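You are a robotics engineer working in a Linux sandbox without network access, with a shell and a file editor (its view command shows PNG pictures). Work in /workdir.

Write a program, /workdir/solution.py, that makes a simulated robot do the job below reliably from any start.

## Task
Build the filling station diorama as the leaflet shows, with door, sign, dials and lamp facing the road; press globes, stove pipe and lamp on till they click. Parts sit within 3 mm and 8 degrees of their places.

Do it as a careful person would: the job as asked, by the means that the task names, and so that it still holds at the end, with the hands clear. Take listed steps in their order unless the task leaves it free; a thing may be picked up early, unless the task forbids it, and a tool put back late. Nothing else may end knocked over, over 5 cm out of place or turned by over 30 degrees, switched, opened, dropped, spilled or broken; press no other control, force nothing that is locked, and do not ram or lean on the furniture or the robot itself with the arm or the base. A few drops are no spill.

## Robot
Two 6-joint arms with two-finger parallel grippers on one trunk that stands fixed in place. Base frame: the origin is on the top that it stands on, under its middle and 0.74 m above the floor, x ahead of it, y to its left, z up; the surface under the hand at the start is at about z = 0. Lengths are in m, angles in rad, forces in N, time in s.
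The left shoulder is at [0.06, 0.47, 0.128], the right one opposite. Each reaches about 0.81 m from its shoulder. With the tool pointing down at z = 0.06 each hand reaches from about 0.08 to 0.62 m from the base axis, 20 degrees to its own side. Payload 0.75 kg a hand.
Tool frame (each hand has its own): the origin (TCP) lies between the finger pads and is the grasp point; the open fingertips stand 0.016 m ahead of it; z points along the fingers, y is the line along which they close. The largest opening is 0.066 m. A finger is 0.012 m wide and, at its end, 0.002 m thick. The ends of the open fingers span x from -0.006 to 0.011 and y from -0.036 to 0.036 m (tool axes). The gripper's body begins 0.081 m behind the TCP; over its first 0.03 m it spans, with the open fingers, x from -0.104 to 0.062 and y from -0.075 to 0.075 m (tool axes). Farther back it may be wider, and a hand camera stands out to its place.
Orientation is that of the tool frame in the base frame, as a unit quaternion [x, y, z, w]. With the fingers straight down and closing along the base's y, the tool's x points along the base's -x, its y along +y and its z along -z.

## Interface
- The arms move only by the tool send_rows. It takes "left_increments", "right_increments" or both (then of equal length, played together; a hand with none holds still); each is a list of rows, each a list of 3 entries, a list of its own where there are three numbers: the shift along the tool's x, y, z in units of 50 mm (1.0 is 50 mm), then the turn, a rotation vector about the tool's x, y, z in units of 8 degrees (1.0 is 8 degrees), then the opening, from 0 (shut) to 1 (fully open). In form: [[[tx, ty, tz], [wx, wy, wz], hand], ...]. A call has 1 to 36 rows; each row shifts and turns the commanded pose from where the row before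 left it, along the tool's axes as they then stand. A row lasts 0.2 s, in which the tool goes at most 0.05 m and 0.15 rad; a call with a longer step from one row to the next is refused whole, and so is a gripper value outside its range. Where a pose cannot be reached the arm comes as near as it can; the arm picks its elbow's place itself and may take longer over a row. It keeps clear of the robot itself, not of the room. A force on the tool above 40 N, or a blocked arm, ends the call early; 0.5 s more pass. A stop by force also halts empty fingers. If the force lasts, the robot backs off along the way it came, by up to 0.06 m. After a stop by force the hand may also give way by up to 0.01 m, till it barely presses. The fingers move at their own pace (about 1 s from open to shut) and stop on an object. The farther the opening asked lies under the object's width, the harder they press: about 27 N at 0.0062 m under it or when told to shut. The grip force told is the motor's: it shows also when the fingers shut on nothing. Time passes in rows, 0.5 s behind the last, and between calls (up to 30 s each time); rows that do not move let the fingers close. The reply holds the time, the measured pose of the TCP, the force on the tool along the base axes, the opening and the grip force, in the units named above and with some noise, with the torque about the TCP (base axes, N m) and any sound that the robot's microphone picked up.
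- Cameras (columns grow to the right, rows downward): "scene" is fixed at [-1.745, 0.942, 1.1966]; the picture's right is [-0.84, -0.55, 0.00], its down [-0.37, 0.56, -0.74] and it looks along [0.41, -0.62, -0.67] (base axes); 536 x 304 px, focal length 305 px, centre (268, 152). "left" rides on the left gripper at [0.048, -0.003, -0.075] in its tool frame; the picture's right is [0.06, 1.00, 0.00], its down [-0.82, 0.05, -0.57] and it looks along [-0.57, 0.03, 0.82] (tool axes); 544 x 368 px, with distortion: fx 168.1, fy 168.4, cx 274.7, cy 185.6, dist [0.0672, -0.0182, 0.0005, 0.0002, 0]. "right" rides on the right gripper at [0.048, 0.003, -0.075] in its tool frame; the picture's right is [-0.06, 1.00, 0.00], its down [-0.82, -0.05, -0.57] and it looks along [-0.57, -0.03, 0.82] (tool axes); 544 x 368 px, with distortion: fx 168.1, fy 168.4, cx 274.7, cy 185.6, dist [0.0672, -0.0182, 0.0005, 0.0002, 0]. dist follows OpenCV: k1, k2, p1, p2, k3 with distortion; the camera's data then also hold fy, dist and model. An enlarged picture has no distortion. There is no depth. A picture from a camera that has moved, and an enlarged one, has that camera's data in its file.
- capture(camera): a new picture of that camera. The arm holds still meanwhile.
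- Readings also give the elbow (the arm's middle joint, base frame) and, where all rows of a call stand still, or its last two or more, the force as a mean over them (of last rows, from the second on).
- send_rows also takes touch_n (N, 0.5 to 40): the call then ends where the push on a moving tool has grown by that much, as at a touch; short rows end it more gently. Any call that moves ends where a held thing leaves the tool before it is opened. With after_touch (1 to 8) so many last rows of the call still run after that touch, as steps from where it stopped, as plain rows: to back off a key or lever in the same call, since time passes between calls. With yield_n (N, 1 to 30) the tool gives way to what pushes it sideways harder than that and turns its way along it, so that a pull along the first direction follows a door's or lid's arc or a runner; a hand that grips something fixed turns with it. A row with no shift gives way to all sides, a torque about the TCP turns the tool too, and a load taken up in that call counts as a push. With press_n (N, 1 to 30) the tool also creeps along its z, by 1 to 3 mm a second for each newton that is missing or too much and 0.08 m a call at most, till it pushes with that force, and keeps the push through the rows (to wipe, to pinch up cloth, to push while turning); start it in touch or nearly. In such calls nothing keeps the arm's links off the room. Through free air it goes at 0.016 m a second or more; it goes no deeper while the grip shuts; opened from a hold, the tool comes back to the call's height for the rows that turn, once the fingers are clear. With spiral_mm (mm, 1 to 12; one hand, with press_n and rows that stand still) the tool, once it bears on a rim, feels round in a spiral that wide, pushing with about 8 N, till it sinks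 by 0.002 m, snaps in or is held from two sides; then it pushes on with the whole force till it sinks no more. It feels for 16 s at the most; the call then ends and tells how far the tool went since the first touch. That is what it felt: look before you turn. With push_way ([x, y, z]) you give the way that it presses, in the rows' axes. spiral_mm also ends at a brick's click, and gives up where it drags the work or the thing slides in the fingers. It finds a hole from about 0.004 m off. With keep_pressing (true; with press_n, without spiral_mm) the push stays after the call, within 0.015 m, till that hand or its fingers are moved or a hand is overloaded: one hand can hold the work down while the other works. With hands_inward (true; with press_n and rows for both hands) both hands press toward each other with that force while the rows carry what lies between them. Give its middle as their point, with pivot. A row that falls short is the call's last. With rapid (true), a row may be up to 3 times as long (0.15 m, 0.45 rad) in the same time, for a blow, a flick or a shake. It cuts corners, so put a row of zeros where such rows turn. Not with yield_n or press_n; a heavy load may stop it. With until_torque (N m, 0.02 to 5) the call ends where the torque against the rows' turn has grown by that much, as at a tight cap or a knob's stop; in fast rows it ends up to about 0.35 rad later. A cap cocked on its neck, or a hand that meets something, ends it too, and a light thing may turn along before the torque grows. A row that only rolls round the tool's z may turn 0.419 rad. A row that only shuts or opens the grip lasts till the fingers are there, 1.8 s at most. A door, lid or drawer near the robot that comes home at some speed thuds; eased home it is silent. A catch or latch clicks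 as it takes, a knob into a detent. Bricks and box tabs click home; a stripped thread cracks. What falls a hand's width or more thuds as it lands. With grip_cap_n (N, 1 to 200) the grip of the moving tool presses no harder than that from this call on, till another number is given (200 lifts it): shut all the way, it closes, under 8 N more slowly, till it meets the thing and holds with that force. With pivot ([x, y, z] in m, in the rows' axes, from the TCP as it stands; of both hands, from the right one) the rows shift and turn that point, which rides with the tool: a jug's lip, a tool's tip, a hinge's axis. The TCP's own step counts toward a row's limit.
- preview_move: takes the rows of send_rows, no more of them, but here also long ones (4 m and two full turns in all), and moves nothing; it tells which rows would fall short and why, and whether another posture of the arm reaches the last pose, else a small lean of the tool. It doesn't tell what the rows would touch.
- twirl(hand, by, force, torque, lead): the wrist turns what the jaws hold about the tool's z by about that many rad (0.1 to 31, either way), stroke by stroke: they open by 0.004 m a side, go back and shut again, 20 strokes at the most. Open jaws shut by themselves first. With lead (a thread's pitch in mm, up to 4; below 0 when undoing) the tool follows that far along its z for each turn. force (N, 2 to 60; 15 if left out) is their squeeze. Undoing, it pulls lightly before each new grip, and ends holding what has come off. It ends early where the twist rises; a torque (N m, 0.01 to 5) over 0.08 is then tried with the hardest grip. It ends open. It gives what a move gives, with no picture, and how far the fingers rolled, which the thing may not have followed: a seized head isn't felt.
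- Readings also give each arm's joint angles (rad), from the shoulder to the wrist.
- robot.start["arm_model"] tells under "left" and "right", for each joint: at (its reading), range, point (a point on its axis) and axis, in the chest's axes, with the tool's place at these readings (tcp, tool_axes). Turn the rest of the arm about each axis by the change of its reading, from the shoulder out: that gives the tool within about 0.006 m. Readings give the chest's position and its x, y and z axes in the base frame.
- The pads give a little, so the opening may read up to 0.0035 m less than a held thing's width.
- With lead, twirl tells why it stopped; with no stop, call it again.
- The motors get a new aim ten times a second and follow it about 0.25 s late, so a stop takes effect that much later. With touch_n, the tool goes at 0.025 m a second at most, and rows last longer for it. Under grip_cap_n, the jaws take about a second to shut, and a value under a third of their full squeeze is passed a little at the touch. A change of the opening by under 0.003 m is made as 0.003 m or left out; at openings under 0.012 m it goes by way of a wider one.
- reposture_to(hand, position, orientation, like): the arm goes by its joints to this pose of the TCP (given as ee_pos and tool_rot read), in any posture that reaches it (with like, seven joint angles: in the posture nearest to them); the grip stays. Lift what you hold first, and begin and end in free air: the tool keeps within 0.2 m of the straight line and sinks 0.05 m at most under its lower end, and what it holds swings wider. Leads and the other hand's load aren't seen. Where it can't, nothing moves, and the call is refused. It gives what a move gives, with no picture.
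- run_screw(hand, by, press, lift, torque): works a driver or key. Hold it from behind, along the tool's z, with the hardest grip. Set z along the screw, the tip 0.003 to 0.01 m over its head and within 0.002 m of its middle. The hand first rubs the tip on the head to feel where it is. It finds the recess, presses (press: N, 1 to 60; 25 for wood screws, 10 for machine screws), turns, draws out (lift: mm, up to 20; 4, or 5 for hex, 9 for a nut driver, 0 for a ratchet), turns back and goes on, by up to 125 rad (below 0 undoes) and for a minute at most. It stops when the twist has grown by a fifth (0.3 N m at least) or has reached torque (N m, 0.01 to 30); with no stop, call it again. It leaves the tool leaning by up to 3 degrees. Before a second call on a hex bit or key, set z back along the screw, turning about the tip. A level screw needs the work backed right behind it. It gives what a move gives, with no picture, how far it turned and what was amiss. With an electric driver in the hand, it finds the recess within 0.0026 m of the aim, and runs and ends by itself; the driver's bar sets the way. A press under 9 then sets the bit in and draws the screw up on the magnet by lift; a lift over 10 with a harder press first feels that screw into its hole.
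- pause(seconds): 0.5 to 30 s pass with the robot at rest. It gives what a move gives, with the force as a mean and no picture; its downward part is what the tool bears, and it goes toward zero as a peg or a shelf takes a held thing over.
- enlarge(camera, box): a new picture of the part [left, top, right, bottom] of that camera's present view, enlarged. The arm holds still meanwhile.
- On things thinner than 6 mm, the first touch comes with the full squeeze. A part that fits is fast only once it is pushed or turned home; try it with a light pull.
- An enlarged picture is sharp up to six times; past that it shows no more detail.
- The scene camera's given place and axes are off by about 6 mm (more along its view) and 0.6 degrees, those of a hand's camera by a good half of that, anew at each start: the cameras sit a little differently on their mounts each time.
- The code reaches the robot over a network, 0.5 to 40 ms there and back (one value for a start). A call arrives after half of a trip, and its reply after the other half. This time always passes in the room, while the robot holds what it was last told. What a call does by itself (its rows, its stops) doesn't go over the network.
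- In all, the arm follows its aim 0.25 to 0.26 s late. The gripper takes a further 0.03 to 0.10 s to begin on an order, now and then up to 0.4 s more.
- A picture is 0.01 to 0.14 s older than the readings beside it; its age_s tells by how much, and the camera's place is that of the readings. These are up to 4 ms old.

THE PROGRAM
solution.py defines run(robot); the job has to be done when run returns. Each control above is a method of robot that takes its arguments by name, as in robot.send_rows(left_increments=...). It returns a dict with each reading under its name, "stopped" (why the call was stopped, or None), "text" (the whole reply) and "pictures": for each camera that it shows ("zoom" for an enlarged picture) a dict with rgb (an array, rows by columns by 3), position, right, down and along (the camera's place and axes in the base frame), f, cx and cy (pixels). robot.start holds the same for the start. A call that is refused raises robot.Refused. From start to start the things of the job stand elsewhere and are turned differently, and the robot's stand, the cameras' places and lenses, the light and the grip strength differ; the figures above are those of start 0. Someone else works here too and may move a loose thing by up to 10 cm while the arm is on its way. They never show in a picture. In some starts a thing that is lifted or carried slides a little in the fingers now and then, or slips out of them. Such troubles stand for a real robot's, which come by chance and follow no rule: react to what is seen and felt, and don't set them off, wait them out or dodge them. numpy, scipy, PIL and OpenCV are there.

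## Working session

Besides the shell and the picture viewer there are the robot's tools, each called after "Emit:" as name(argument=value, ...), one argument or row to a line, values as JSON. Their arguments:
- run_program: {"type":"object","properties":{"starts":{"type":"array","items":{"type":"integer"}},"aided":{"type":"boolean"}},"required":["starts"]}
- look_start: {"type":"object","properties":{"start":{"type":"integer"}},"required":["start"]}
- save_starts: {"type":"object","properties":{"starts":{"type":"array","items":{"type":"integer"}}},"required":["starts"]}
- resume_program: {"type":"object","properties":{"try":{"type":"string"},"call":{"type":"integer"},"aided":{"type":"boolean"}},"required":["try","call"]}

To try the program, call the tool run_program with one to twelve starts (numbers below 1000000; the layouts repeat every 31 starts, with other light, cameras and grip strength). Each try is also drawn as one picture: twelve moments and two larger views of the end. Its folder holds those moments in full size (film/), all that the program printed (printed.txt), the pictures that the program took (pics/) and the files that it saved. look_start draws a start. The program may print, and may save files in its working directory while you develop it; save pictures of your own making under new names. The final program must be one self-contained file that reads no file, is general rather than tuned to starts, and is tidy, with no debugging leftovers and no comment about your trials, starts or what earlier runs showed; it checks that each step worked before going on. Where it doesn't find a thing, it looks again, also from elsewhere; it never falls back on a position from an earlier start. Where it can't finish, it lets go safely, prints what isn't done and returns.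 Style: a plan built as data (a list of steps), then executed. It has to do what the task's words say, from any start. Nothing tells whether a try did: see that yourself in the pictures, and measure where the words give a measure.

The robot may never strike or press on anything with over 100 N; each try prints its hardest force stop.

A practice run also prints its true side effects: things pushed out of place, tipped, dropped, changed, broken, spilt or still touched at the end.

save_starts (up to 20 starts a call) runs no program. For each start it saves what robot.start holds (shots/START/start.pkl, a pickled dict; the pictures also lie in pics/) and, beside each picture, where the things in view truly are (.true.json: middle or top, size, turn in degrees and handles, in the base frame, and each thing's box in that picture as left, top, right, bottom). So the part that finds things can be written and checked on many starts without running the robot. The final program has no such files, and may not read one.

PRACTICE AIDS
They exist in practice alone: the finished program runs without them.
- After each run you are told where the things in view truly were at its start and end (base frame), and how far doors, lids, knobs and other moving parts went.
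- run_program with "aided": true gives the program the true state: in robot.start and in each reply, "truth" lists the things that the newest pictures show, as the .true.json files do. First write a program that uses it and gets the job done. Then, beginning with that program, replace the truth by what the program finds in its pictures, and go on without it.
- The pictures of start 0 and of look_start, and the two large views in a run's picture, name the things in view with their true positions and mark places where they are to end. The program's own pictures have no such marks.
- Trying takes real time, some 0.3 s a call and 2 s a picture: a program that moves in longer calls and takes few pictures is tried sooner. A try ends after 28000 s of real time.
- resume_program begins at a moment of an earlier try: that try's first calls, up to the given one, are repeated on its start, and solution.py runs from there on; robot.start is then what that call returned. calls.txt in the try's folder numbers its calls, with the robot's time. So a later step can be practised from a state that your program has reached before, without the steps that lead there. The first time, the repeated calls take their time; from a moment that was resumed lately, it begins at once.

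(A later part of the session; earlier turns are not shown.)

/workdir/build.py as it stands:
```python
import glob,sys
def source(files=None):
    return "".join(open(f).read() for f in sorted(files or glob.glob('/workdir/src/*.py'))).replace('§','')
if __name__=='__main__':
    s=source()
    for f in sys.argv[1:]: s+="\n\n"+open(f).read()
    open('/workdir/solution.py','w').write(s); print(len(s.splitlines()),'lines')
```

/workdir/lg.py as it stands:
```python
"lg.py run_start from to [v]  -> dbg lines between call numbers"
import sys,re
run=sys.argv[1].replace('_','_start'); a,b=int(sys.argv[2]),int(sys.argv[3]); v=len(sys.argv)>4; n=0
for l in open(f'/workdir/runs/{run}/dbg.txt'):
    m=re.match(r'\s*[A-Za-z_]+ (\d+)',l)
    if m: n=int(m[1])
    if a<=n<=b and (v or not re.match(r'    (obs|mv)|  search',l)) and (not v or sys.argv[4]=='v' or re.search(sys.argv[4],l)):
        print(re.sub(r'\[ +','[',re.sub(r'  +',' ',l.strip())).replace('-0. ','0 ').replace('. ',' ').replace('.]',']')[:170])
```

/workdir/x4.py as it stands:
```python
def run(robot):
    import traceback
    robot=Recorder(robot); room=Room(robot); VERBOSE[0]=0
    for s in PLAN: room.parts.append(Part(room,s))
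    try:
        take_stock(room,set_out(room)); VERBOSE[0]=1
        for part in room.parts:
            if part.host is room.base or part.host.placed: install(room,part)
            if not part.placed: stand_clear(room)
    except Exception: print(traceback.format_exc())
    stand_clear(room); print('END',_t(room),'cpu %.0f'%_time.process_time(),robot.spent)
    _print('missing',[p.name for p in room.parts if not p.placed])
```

```bash
cd /workdir && python lg.py 032_60 80 200 'search|seek|DROP|confirm|plan|Setback|FAILED|STEP|nowhere' | cut -c1-200; echo ------; python lg.py 032_50 715 800 'search|seek|DROP|confirm|plan|Setback|FAILED|STEP|nowhere'; echo -----; python lg.py 032_57 950 1100 'search|seek|DROP|confirm|plan|Setback|FAILED|STEP|nowhere'; cat rv2.py
```

```text
DROP 92 t163 counter swing [274 270 116]
Setback: dropped on purpose.
search 104 counter [280 254 24] up1.0 e0.28 c0.26 | [280 254 24] up1.0 e0.28 c0.26 | [372 337 24] up-1.0 e0.00 c0.00
seek 104 t175 counter 0.41 [280 254 24]
search 140 counter [279 253 24] up1.0 e0.35 c0.30 | [503 302 24] up-1.0 e0.00 c-0.02
seek 140 t209 counter 0.50 [279 253 24]
plan 140 t209 counter left 7.0 tilt 6 az 25 cam lo > tilt 6 az -90 cam lo final [0 0 21] w18 d12
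search 142 counter [279 255 24] up1.0 e0.22 c0.31
confirm 142 t219 counter 0.22/0.28/0.70 0.23/0.31/0.68 moved [0 0 0 0 0 0]
Setback: the counter is not where it was thought to be.
search 152 counter [280 254 24] up1.0 e0.28 c0.25 | [280 254 24] up1.0 e0.28 c0.25 | [387 348 23] up-1.0 e0.33 c-0.04 | [389 342 24] up-1.0 e0.22 c-0.03
seek 152 t231 counter 0.31 [387 348 23]
search 188 counter [279 253 24] up1.0 e0.32 c0.30 | [279 253 24] up1.0 e0.32 c0.30 | [254 158 24] up-1.0 e0.04 c-0.08
seek 188 t264 counter 0.22 [387 348 23]
------
DROP 722 t1090 lamp swing [217 -385 108]
Setback: dropped on purpose.
search 734 lamp [185 -437 8] up-0.1 e0.82 c0.71 | [185 -437 8] up-0.1 e0.82 c0.71 | [185 -437 8] up-0.1 e0.82 c0.70
seek 734 t1106 lamp 1.17 [185 -437 8]
Setback: the lamp cannot be gripped and carried as it seems to lie.
search 742 lamp [185 -437 9] up-0.0 e0.86 c0.73 | [200 -452 9] up-0.1 e0.33 c-0.03 | [177 -411 46] up0.9 e0.26 c-0.07
seek 742 t1117 lamp 1.23 [185 -437 9]
Setback: the lamp cannot be gripped and carried as it seems to lie.
search 750 lamp [185 -438 9] up-0.1 e0.86 c0.74 | [185 -438 9] up-0.1 e0.86 c0.72 | [199 -423 9] up-0.1 e0.75 c0.51
seek 750 t1127 lamp 1.23 [185 -438 9]
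Setback: the lamp cannot be gripped and carried as it seems to lie.
search 758 lamp [185 -437 9] up-0.1 e0.86 c0.72 | [185 -437 9] up-0.1 e0.86 c0.72 | [185 -437 9] up-0.1 e0.86 c0.72
seek 758 t1136 lamp 1.22 [185 -437 9]
Setback: the lamp cannot be gripped and carried as it seems to lie.
search 766 lamp [185 -438 9] up-0.0 e0.86 c0.74 | [185 -438 9] up-0.0 e0.86 c0.73 | [193 -446 9] up-0.0 e0.51 c0.39
seek 766 t1146 lamp 1.23 [185 -438 9]
Setback: the lamp cannot be gripped and carried as it seems to lie.
search 774 lamp [185 -438 9] up-0.0 e0.86 c0.76 | [185 -438 9] up-0.0 e0.86 c0.76 | [185 -438 9] up-0.0 e0.87 c0.74
seek 774 t1156 lamp 1.24 [185 -438 9]
Setback: the lamp cannot be gripped and carried as it seems to lie.
FAILED lamp
STEP 775 t1162 cpu 216 red pump's globe
plan 775 t1162 red pump's globe right 7.1 tilt 36 az -20 cam up > tilt 41 az 151 cam lo final [0 0 17] w20 d12
search 777 red pump's globe [221 -201 20] up0.2 e0.66 c0.62
confirm 777 t1172 red pump's globe 0.66/0.61/0.87 0.66/0.62/0.87 moved [-2 -1.6 2.7 -0.6 -1 -0.5]
search 779 red pump's globe [221 -200 20] up0.2 e0.77 c0.64
confirm 779 t1175 red pump's globe 0.67/0.62/0.88 0.77/0.64/0.90 0.67/0.62/0.88 0.76/0.64/0.90 moved [0.8 0.3 -0.5 0 0 -0.4]
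DROP 788 t1187 red pump's globe swing [235 -134 94]
Setback: dropped on purpose.
search 800 red pump's globe [164 -118 9] up0.2 e0.76 c0.01 | [290 -133 35] up0.2 e0.34 c-0.17 | [291 -72 34] up0.2 e0.31 c-0.10 | [315 -138 35] up0.2 e0.25 c-0.02 | [292 
seek 800 t1202 red pump's globe 0.77 [164 -118 9]
plan 800 t1202 red pump's globe right 7.2 tilt 36 az 135 cam up > tilt 41 az 150 cam lo final [0 0 17] w20 d12
-----
DROP 954 t1517 yellow pump's globe swing [285 -109 116]
Setback: dropped on purpose.
search 967 yellow pump's globe [267 -133 34] up0.2 e0.32 c-0.01 | [293 -137 34] up0.2 e0.25 c-0.05 | [316 -20 38] up1.0 e0.22 c-0.03 | [310 -93 34] up0.2 e0.17 c-0.01 | [
seek 967 t1535 yellow pump's globe 0.31 [267 -133 34]
search 1004 yellow pump's globe [286 -121 39] up1.0 e0.46 c-0.00 | [342 127 35] up0.2 e0.27 c-0.14 | [249 -142 34] up0.2 e0.28 c-0.20 | [353 -19 35] up0.2 e0.34 c-0.49 | 
seek 1004 t1585 yellow pump's globe 0.46 [286 -121 39]
plan 1004 t1585 yellow pump's globe right 7.8 tilt 31 az 72 cam up > tilt 30 az 151 cam up final [0 0 17] w20 d12
search 1007 yellow pump's globe [268 -137 34] up0.2 e0.30 c-0.00
confirm 1007 t1607 yellow pump's globe 0.33/0.01/0.36 0.39/-0.02/0.43 moved [0 0 0 0 0 0]
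Setback: the yellow pump's globe is not where it was thought to be.
search 1017 yellow pump's globe [282 -123 38] up1.0 e0.40 c0.01 | [268 -132 34] up0.2 e0.37 c-0.03 | [291 -131 34] up0.2 e0.25 c0.05 | [305 -67 34] up0.2 e0.28 c-0.02 | [
seek 1017 t1622 yellow pump's globe 0.35 [268 -132 34]
search 1054 yellow pump's globe [356 128 35] up0.2 e0.27 c-0.01 | [338 394 10] up-0.1 e0.18 c0.00 | [392 128 35] up0.2 e0.14 c-0.43 | [415 24 33] up0.2 e0.05 c-0.30 | [35
seek 1054 t1673 yellow pump's globe 0.26 [268 -132 34]
search 1090 yellow pump's globe [291 -118 35] up0.2 e0.35 c0.01 | [297 -109 35] up0.2 e0.34 c-0.03 | [465 157 16] up-1.0 e0.27 c-0.02 | [351 125 35] up0.2 e0.22 c-0.01 | 
seek 1090 t1722 yellow pump's globe 0.32 [297 -109 35]
"rv2.py cols scale draw(0/1) run:calls run:calls ...   -> v/a.png"
from rv import *
ims=[];lab=[]
def model_of(name):
    if name=='board': return board_model()
    if name=='base': return base_model()
    return next((KINDS[s.kind].model for s in PLAN if s.name==name),None)
for a in sys.argv[4:]:
    run,calls=a.split(':'); run=run.replace('_','_start') if 'start' not in run else run
    for v in views(run,set(eval('['+calls+']'))).values():
        B=[Body(model_of(k),p) for k,p in v.things.items() if model_of(k)] if sys.argv[3]=='1' else []
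        ims.append(draw(v,B,[TABLE],float(sys.argv[2]),6)); lab.append(f'{run[-8:]} {v.n} {v.side}')
sheet(ims,lab,'v/a.png',int(sys.argv[1]),1)
```

```bash
cd /workdir && python rv2.py 2 1.4 0 032_60:142,103,104 032_57:1007,1017 032_50:734; ls runs/032_start60 runs/032_start60/film
```

```text
runs/032_start60:
calls.txt
ck
dbg.txt
film
film.png
log.pkl
pics
printed.txt
solution.py

runs/032_start60/film:
00_0s.png
01_43s.png
02_109s.png
03_221s.png
04_323s.png
05_448s.png
06_623s.png
07_890s.png
08_1167s.png
09_1461s.png
10_1719s.png
11_1938s.png
```

View /workdir/v/a.png

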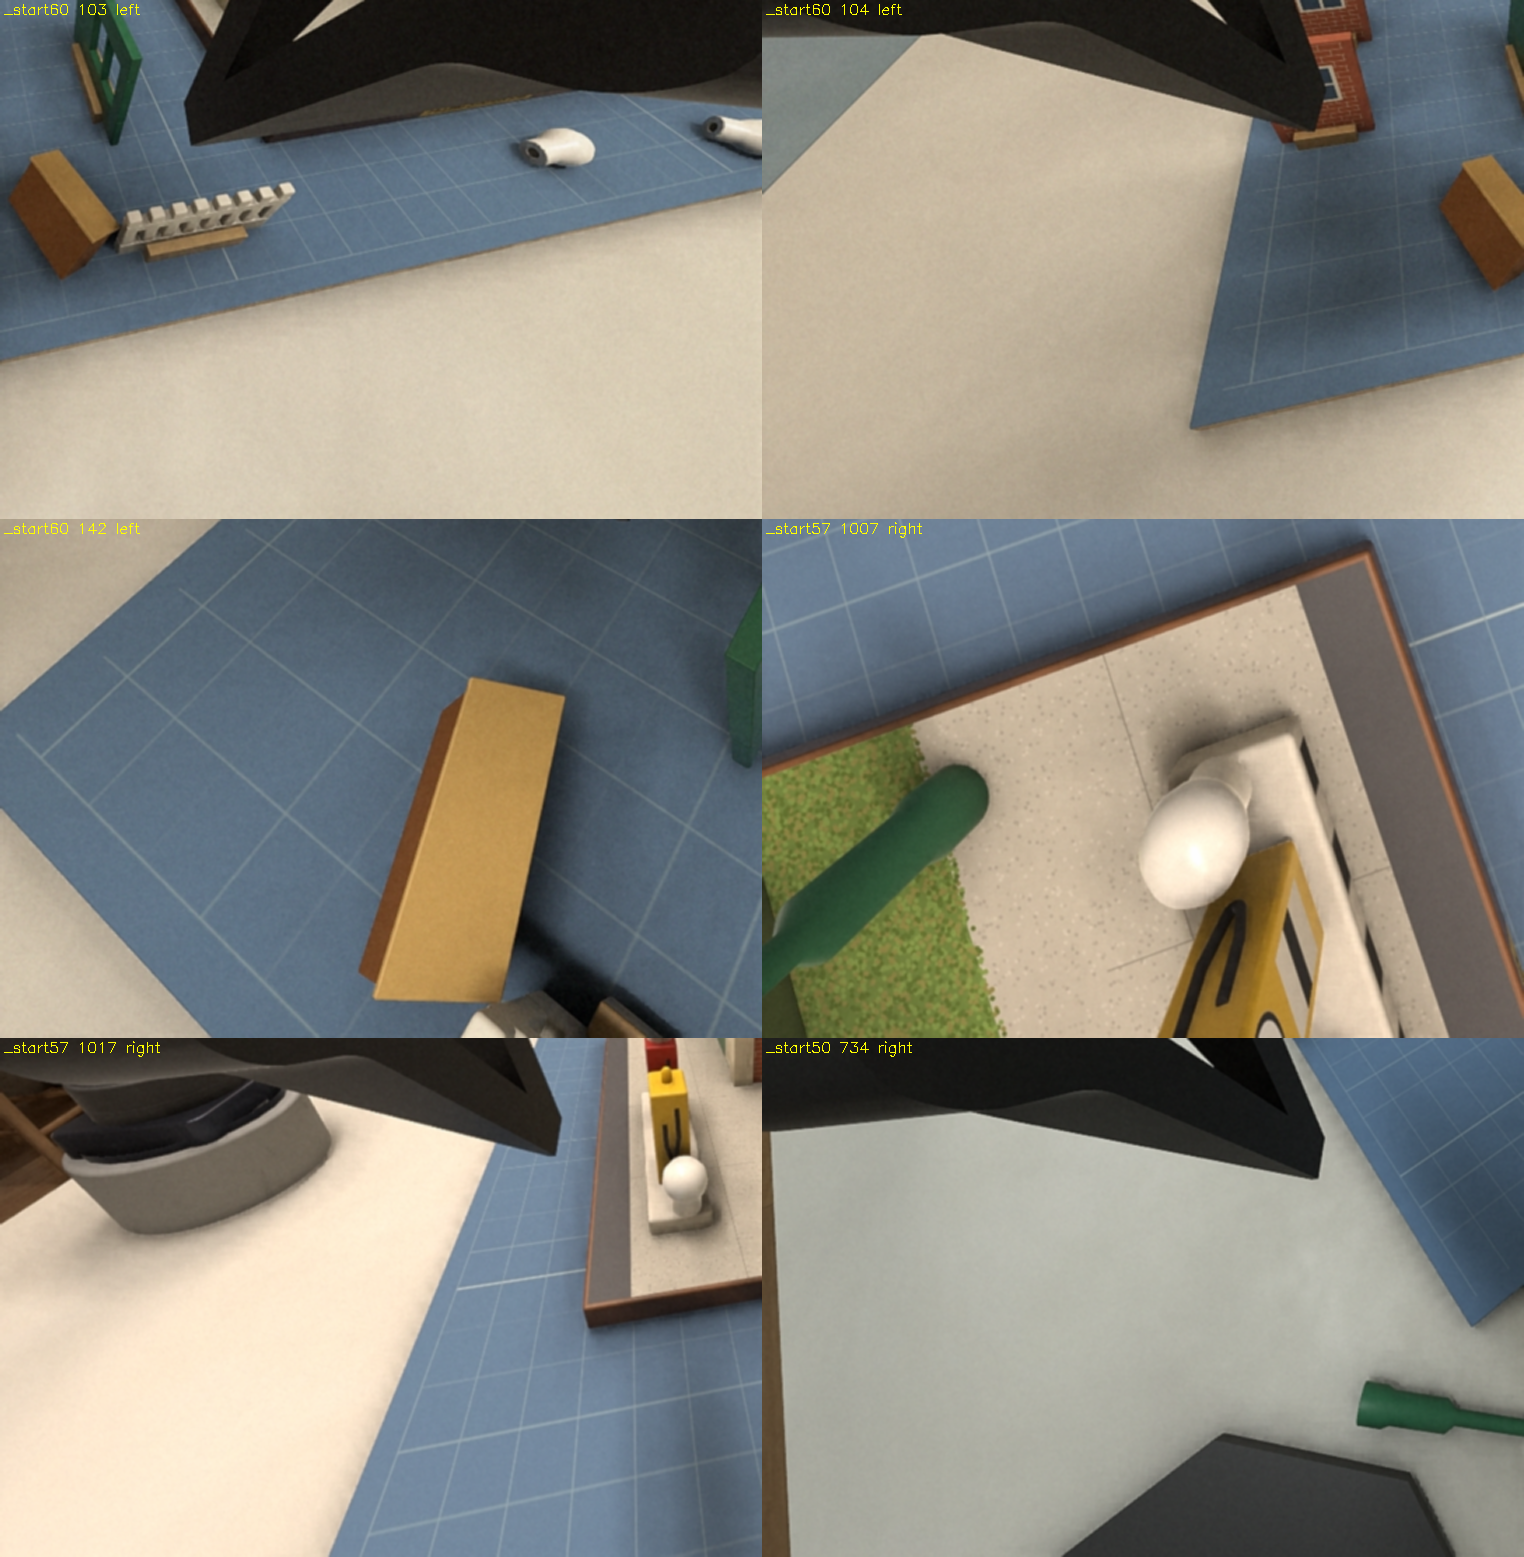

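```bash
cd /workdir && python rv2.py 2 1.4 1 032_60:142,103 ; cat src/20_models.py | sed -n 1,190p
```

```text
# ---------------------------------------------------------------- the kit, in mm
# Each model stands on z = 0 and faces -y, the side of the road.

def peg(x, y, z, radius, height, paint, nose=2.5, tip=0.55, sides=16):
    profile = [(radius, 0), (radius, height - nose), (radius * tip, height)]
    return lathe(profile, paint, (x, y, z), sides, crease=50)


def trough(x, y, z, length, width, wall, height, paint):
    """Four low walls round a slot of the given inner size."""
    a, b, up = length / 2, width / 2, (z, z + height)
    return [s for side in (-1, 1) for s in (
        box((x - a - wall, x + a + wall), (y + side * b, y + side * (b + wall)), up, paint),
        box((x + side * a, x + side * (a + wall)), (y - b, y + b), up, paint))]


def table_model():
    return Model([box((-400, 700), 900, (-30, 0), "table")])


def board_model():
    return Model([box(390, 150, (-9, -0.3), "wood"), decal("+z", -0.3, (389.7, 149.7), "mat", 30),
                  lathe([(3, 0), (3, 11)], "other", (352, 22, 0), 8)])


def base_model():
    top, tall, core, lip, slot = 16.14§, 75.65§, 4.92§, 8.95§, 2.97§
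    cx, cy, sx, sy = -65.11§, 41.31§, 50.08§, 31.04§
    ex, ey = 138.27§, 88.62§
    solids = [box(140, 90, (0, top), "walnut", 1.5), decal("+z", top, (ex, ey), "paving"),
              decal("+z", top, (ex, (-ey, -70.37§)), "road", 2),
              decal("+z", top, ((-113.40§, -16.58§), (10.74§, 72.44§)), "floor", 2),
              decal("+z", top, ((-1.16§, ex), (27.67§, ey)), "grass", 2)]
    up, low = (top, top + tall), (top, top + 74.61§)
    pr, ph, pn, pt = 2.50§, 7.10§, 1.54§, 0.50§
    for a, b in product((-1, 1), repeat=2):
        x, y = cx + a * sx, cy + b * sy
        solids += [box((x - core, x + core), (y - core, y + core), up, "cream"),
                   peg(x, y, up[1], pr, ph, "cream", pn, pt)]
        for side in (-1, 1):
            solids += [box((x - a * core, x - a * lip), (y + side * slot, y + side * core), low, "cream"),
                       box((x + side * slot, x + side * core), (y - b * core, y - b * lip), low, "cream")]
    x, y, d, r, h, n, t = -65.05§, 44.11§, 12.99§, 2.29§, 7.94§, 1.57§, 0.59§
    solids += [peg(x + s * d, y, top, r, h, "white", n, t) for s in (-1, 1)]
    x, y, d, r, h, n, t = 55.07§, -45.86§, 44.14§, 2.97§, 7.82§, 2.43§, 0.63§
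    solids += [peg(x + s * d, y, top, r, h, "white", n, t) for s in (-1, 1)]
    solids += [peg(31.95§, 46.20§, top, 3.91§, 7.93§, "white", 1.92§, 0.75§),
               peg(118.01§, 21.72§, top, 2.38§, 8.88§, "white", 0.75§, 0.75§)]
    return Model(solids + trough(80.10§, 75.37§, top, 77.88§, 5.37§, 1.73§, 8.90§, "hedge"))


def finger_model():
    """One finger in the tool's frame, shut."""
    rings = []
    for back, y1 in ((0, 1.44), (42, 21.2), (70, 29)):
        x0, x1, y0 = -1.1 - 0.39 * back, 8.9 + 0.19 * back, -0.2 + 0.11 * back
        rings.append([(x, y, 15 - back) for x, y in ((x0, y0), (x1, y0), (x1, y1), (x0, y1))])
    knuckle = lathe([(10.2, 6.5), (10.2, 30)], "other", (18.2, 0, -50.5), 12, spin(-X * np.pi / 2))
    return Model([Solid(rings, "hand"), knuckle, box((-29, 23), (6, 34), (-77, -45), "other")])


def slab(length, height, paint, fillet):
    return box(length / 2, 2.5, (0, height), paint, fillet)


def back_model():
    return Model([slab(89.07§, 75.98§, "brick", 1.0)])


def side_model():
    w, z0, z1, rim, bar = 13.95§, 32.55§, 60.54§, 2.27§, 1.00§
    solids = [slab(51.08§, 76.09§, "brick", 1.0)]
    for face, level in (("-y", -2.5), ("+y", 2.5)):
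        solids.append(decal(face, level, (w, (z0, z1)), "white"))
        middle = (z0 + z1) / 2
        solids += [decal(face, level, ((a * bar, a * (w - rim)), span), "glass", 2)
                   for a in (-1, 1) for span in ((z0 + rim, middle - bar), (middle + bar, z1 - rim))]
    return Model(solids)


def front_model():
    w, sill, head, x0, x1 = 44.48§, 23.54§, 60.18§, -35.22§, 9.18§
    spans = [(w, (0, sill)), (w, (head, 75.89§)), ((-w, x0), (sill, head)), ((x1, w), (sill, head)),
             ((-14.96§, -12.51§), (sill, head))]
    return Model([box(x, 2.5, z, "green") for x, z in spans]
                 + [decal("-y", -2.5, ((13.43§, 36.79§), (1.70§, 58.29§)), "white"),
                    decal("-y", -2.5, ((17.31§, 32.79§), (31.36§, 53.60§)), "glass", 2),
                    decal("-y", -2.5, (39.20§, (63.36§, 72.77§)), "white"),
                    decal("-y", -2.5, (37.10§, (66.97§, 69.34§)), "red", 2)])


def sign_model():
    return Model([slab(72, 30, "grey", 1.0), decal("-y", -2.5, (35.05§, (9.69§, 29.48§)), "red"),
                  decal("-y", -2.5, (33.44§, (10.99§, 27.45§)), "white", 2)])


def fence_model():
    w, half, top, sill = 37.98§, 2.95§, 39.90§, 12.11§
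    pickets = [box((x - half, x + half), 2.45, (sill - 1, top), "white", 0.8)
               for x in np.linspace(half - w, w - half, 8)]
    return Model(pickets + [box(w, 2.5, (0, sill), "white", 0.8), box(w, 2.5, (28.14§, 34.03§), "white", 0.5)])


def counter_model():
    z, r, d = 28.53§, 2.80§, 13
    return Model([box(21.96§, 8.97§, (0, z), "walnut", 0.5), box(23.01§, 10.08§, (z, 30.32§), "oak", 0.5)]
                 + [decal("-z", 0, disc(s * d, 0, r), "black") for s in (-1, 1)])


def roof_model():
    top = 9.14§
    x, y, a, b, h = -9.07§, 11.14§, 16.93§, 12.93§, 22.00§
    c, d, e = 0.70§, 14.43§, 10.41§
    return Model([box(60.06§, 40.78§, (0, top), "cream", 0.6), decal("+z", top, (57.98§, 38.90§), "road"),
                  box((x - a, x + a), (y - b, y + b), (top, h), "cream", 0.8),
                  peg(40.04§, 20.06§, top, 2.42§, 7.92§, "cream", 1.75§, 0.56§)]
                 + [decal("+z", h, ((x + s * c, x + s * d), (y - e, y + e)), "glass") for s in (-1, 1)]
                 + trough(-0.06§, -30.83§, top, 72.97§, 5.84§, 2.44§, 7.69§, "cream"))


def island_model():
    top, d, r, h, n, t = 10.76§, 23.04§, 3.99§, 9.20§, 2.21§, 0.71§
    first, width, pitch, z0, z1 = -53.20§, 13.08§, 21.34§, 1.95§, 9.18§
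    return Model([box(54.95§, 14.87§, (0, top), "white", 1.5)]
                 + [peg(s * d, 0, top, r, h, "white", n, t, 4) for s in (-1, 1)]
                 + [decal(face, 15 * s, ((-s * x, -s * (x + width)), (z0, z1)), "black")
                    for face, s in (("-y", -1), ("+y", 1)) for x in first + pitch * np.arange(5)])


def pump_model(paint):
    w, d, top, zc = 10.93§, 8.39§, 53.78§, 41.60§
    hose = [(w, -3.18§, 37.92§), (w, -3.29§, 24.38§), (w, 0.09§, 15.68§), (w, 2.84§, 28.59§), (w, 2.85§, 44.95§)]
    lw = 7.54§
    return Model([box(w, d, (0, top), paint, 1.2), peg(0, 0, top, 2.47§, 6.91§, paint, 1.45§, 0.50§),
                  decal("-y", -d, disc(0, zc, 8.50§), "black"), decal("-y", -d, disc(0, zc, 7.58§), "white", 2),
                  decal("-y", -d, (lw, (7.47§, 27.73§)), "white"), decal("-y", -d, (lw, (15.57§, 20.64§)), "black", 2),
                  decal("-z", 0, (4, 4), "black")]
                 + [rod(a, b, 1.1, "black") for a, b in zip(hose, hose[1:])])


def drum_model():
    r, hoop, top, half = 11.1, 11.91§, 32.12§, 0.3
    return Model([lathe([(r, 0), (r, top - half)], "blue")]
                 + [lathe([(hoop, z - half), (hoop, z + half)], "blue") for z in (0.80§, 12.58§, 22.35§, top - half)])


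def pipe_model():
    socket, shaft, cap, z0, z1 = 7.48§, 6.01§, 8.53§, 30.95§, 12.21§
    return Model([lathe([(socket, 0), (socket, 9.38§), (shaft, z1)], "black", crease=60),
                  lathe([(shaft, z1), (shaft, z0)], "black"),
                  lathe([(cap, z0), (cap, 32.60§), (1.03§, 37.21§)], "black")])


def lamp_model():
    foot, stem, pole, z0, z1, z2 = 7.91§, 6.43§, 3.01§, 14.63§, 42.21§, 92.06§
    reach, top, z3, z4 = -20.08§, 103.95§, 97.12§, 90.06§
    arm = [(0, 0, z2), (0, 0, 99.75§), (0, -4.62§, top), (0, -17.94§, 103.99§), (0, reach, 101.86§), (0, reach, z3)]
    return Model([lathe([(foot, 0), (foot, 10.12§), (stem, z0)], "green", crease=60),
                  lathe([(stem, z0), (stem, 38.18§), (pole, z1)], "green", crease=60),
                  lathe([(pole, z1), (pole, z2)], "green", sides=16),
                  lathe([(8.97§, z4), (9.08§, 90.87§), (2.82§, z3)], "green", (0, reach, 0)),
                  lathe([(1.38§, 86.32§), (3.33§, 87.13§), (4.16§, z4)], "white", (0, reach, 0), 12),
                  decal("-z", 0, disc(0, 0, 3.68§), "black")]
                 + [rod(a, b, 1.89§, "green") for a, b in zip(arm, arm[1:])])


def globe_model():
    neck, z = 6.74§, 7.91§
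    ball = [(neck, z), (9.02§, 12.17§), (10.08§, 16.00§), (9.51§, 20.84§), (6.71§, 24.71§), (2.45§, 26.55§), (0.3, 26.76§)]
    return Model([lathe([(6.71§, 0), (neck, z)], "white"), lathe(ball, "white", crease=80),
                  decal("-z", 0, disc(0, 0, 3.2), "grey")])


def rack_model(length):
    return Model([box(length / 2, (s * 3§, s * 8§), (0, 10§), "wood", 0.5) for s in (-1, 1)])


def keep_out_model():
    """The space behind the board in which the leaflet leans, and the walls."""
    steps = [box(232, (170 + 30 * k, 420), (-9, 45 + 50 * k), "other") for k in range(6)]
    return Model(steps + [box(900, (335, 420), (-9, 600), "other"), box((620, 700), 600, (-9, 600), "other")])


def trunk_model():
    """The mast at the origin, and the plinths of the two arms."""
    tiers = [(0, 0, 65, 100), (0, 0, 32, 700)]
    tiers += [(60, y, r, h) for y in (-470, 470) for r, h in ((112, 20), (78, 80), (60, 170))]
    return Model([lathe([(r, 0), (r, h)], "other", (x, y, 0)) for x, y, r, h in tiers])
```

View /workdir/v/a.png

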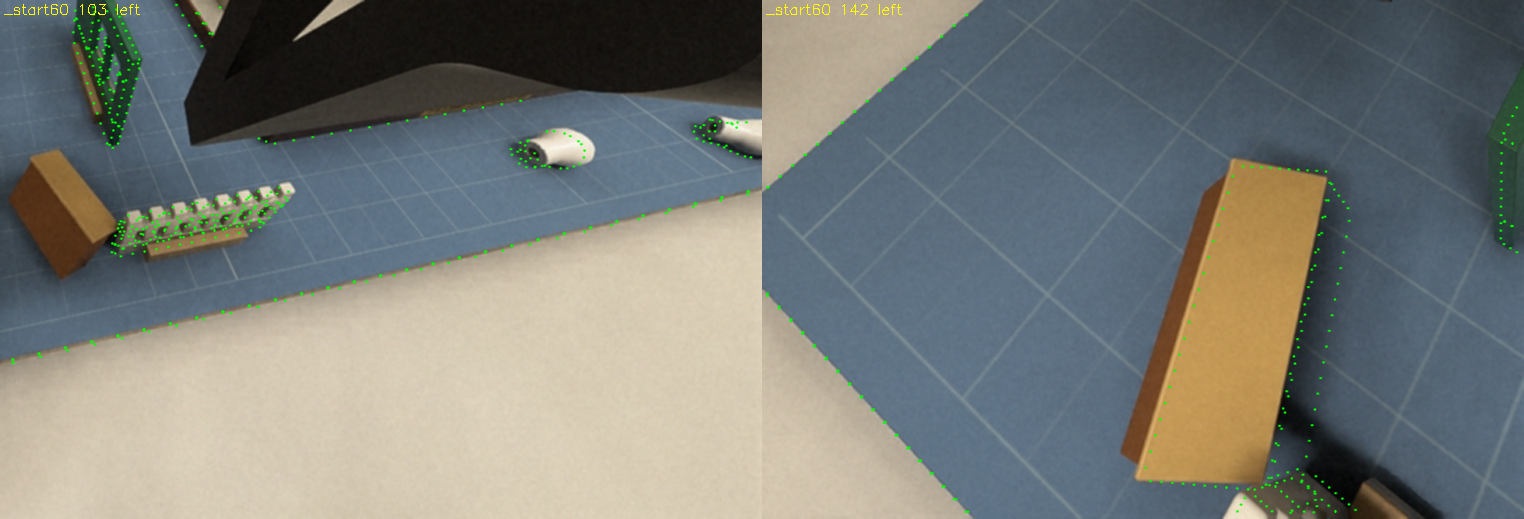

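```bash
cd /workdir && cp -r src src_ctx11 && python build.py debug.py x4.py && cat sm.sh
```

```text
2789 lines
for d in runs/$1_start*; do echo "== $d"; grep -E '^(STEP|Setback|FAILED|The |Trace|[A-Za-z]*Error|   STOP|END)' $d/dbg.txt | sed -E 's/Setback: the //; s/cpu [0-9]* //; s/^   STOPPED ([0-9]+).*: the (.{0,42}).*/STOP\1 \2/; s/ t[0-9]+ / /' | grep -v 'arm was stopped' | cut -c1-60 | tr '\n' '|' | sed 's/|STEP/\n/g' | grep '|'; echo; done
```

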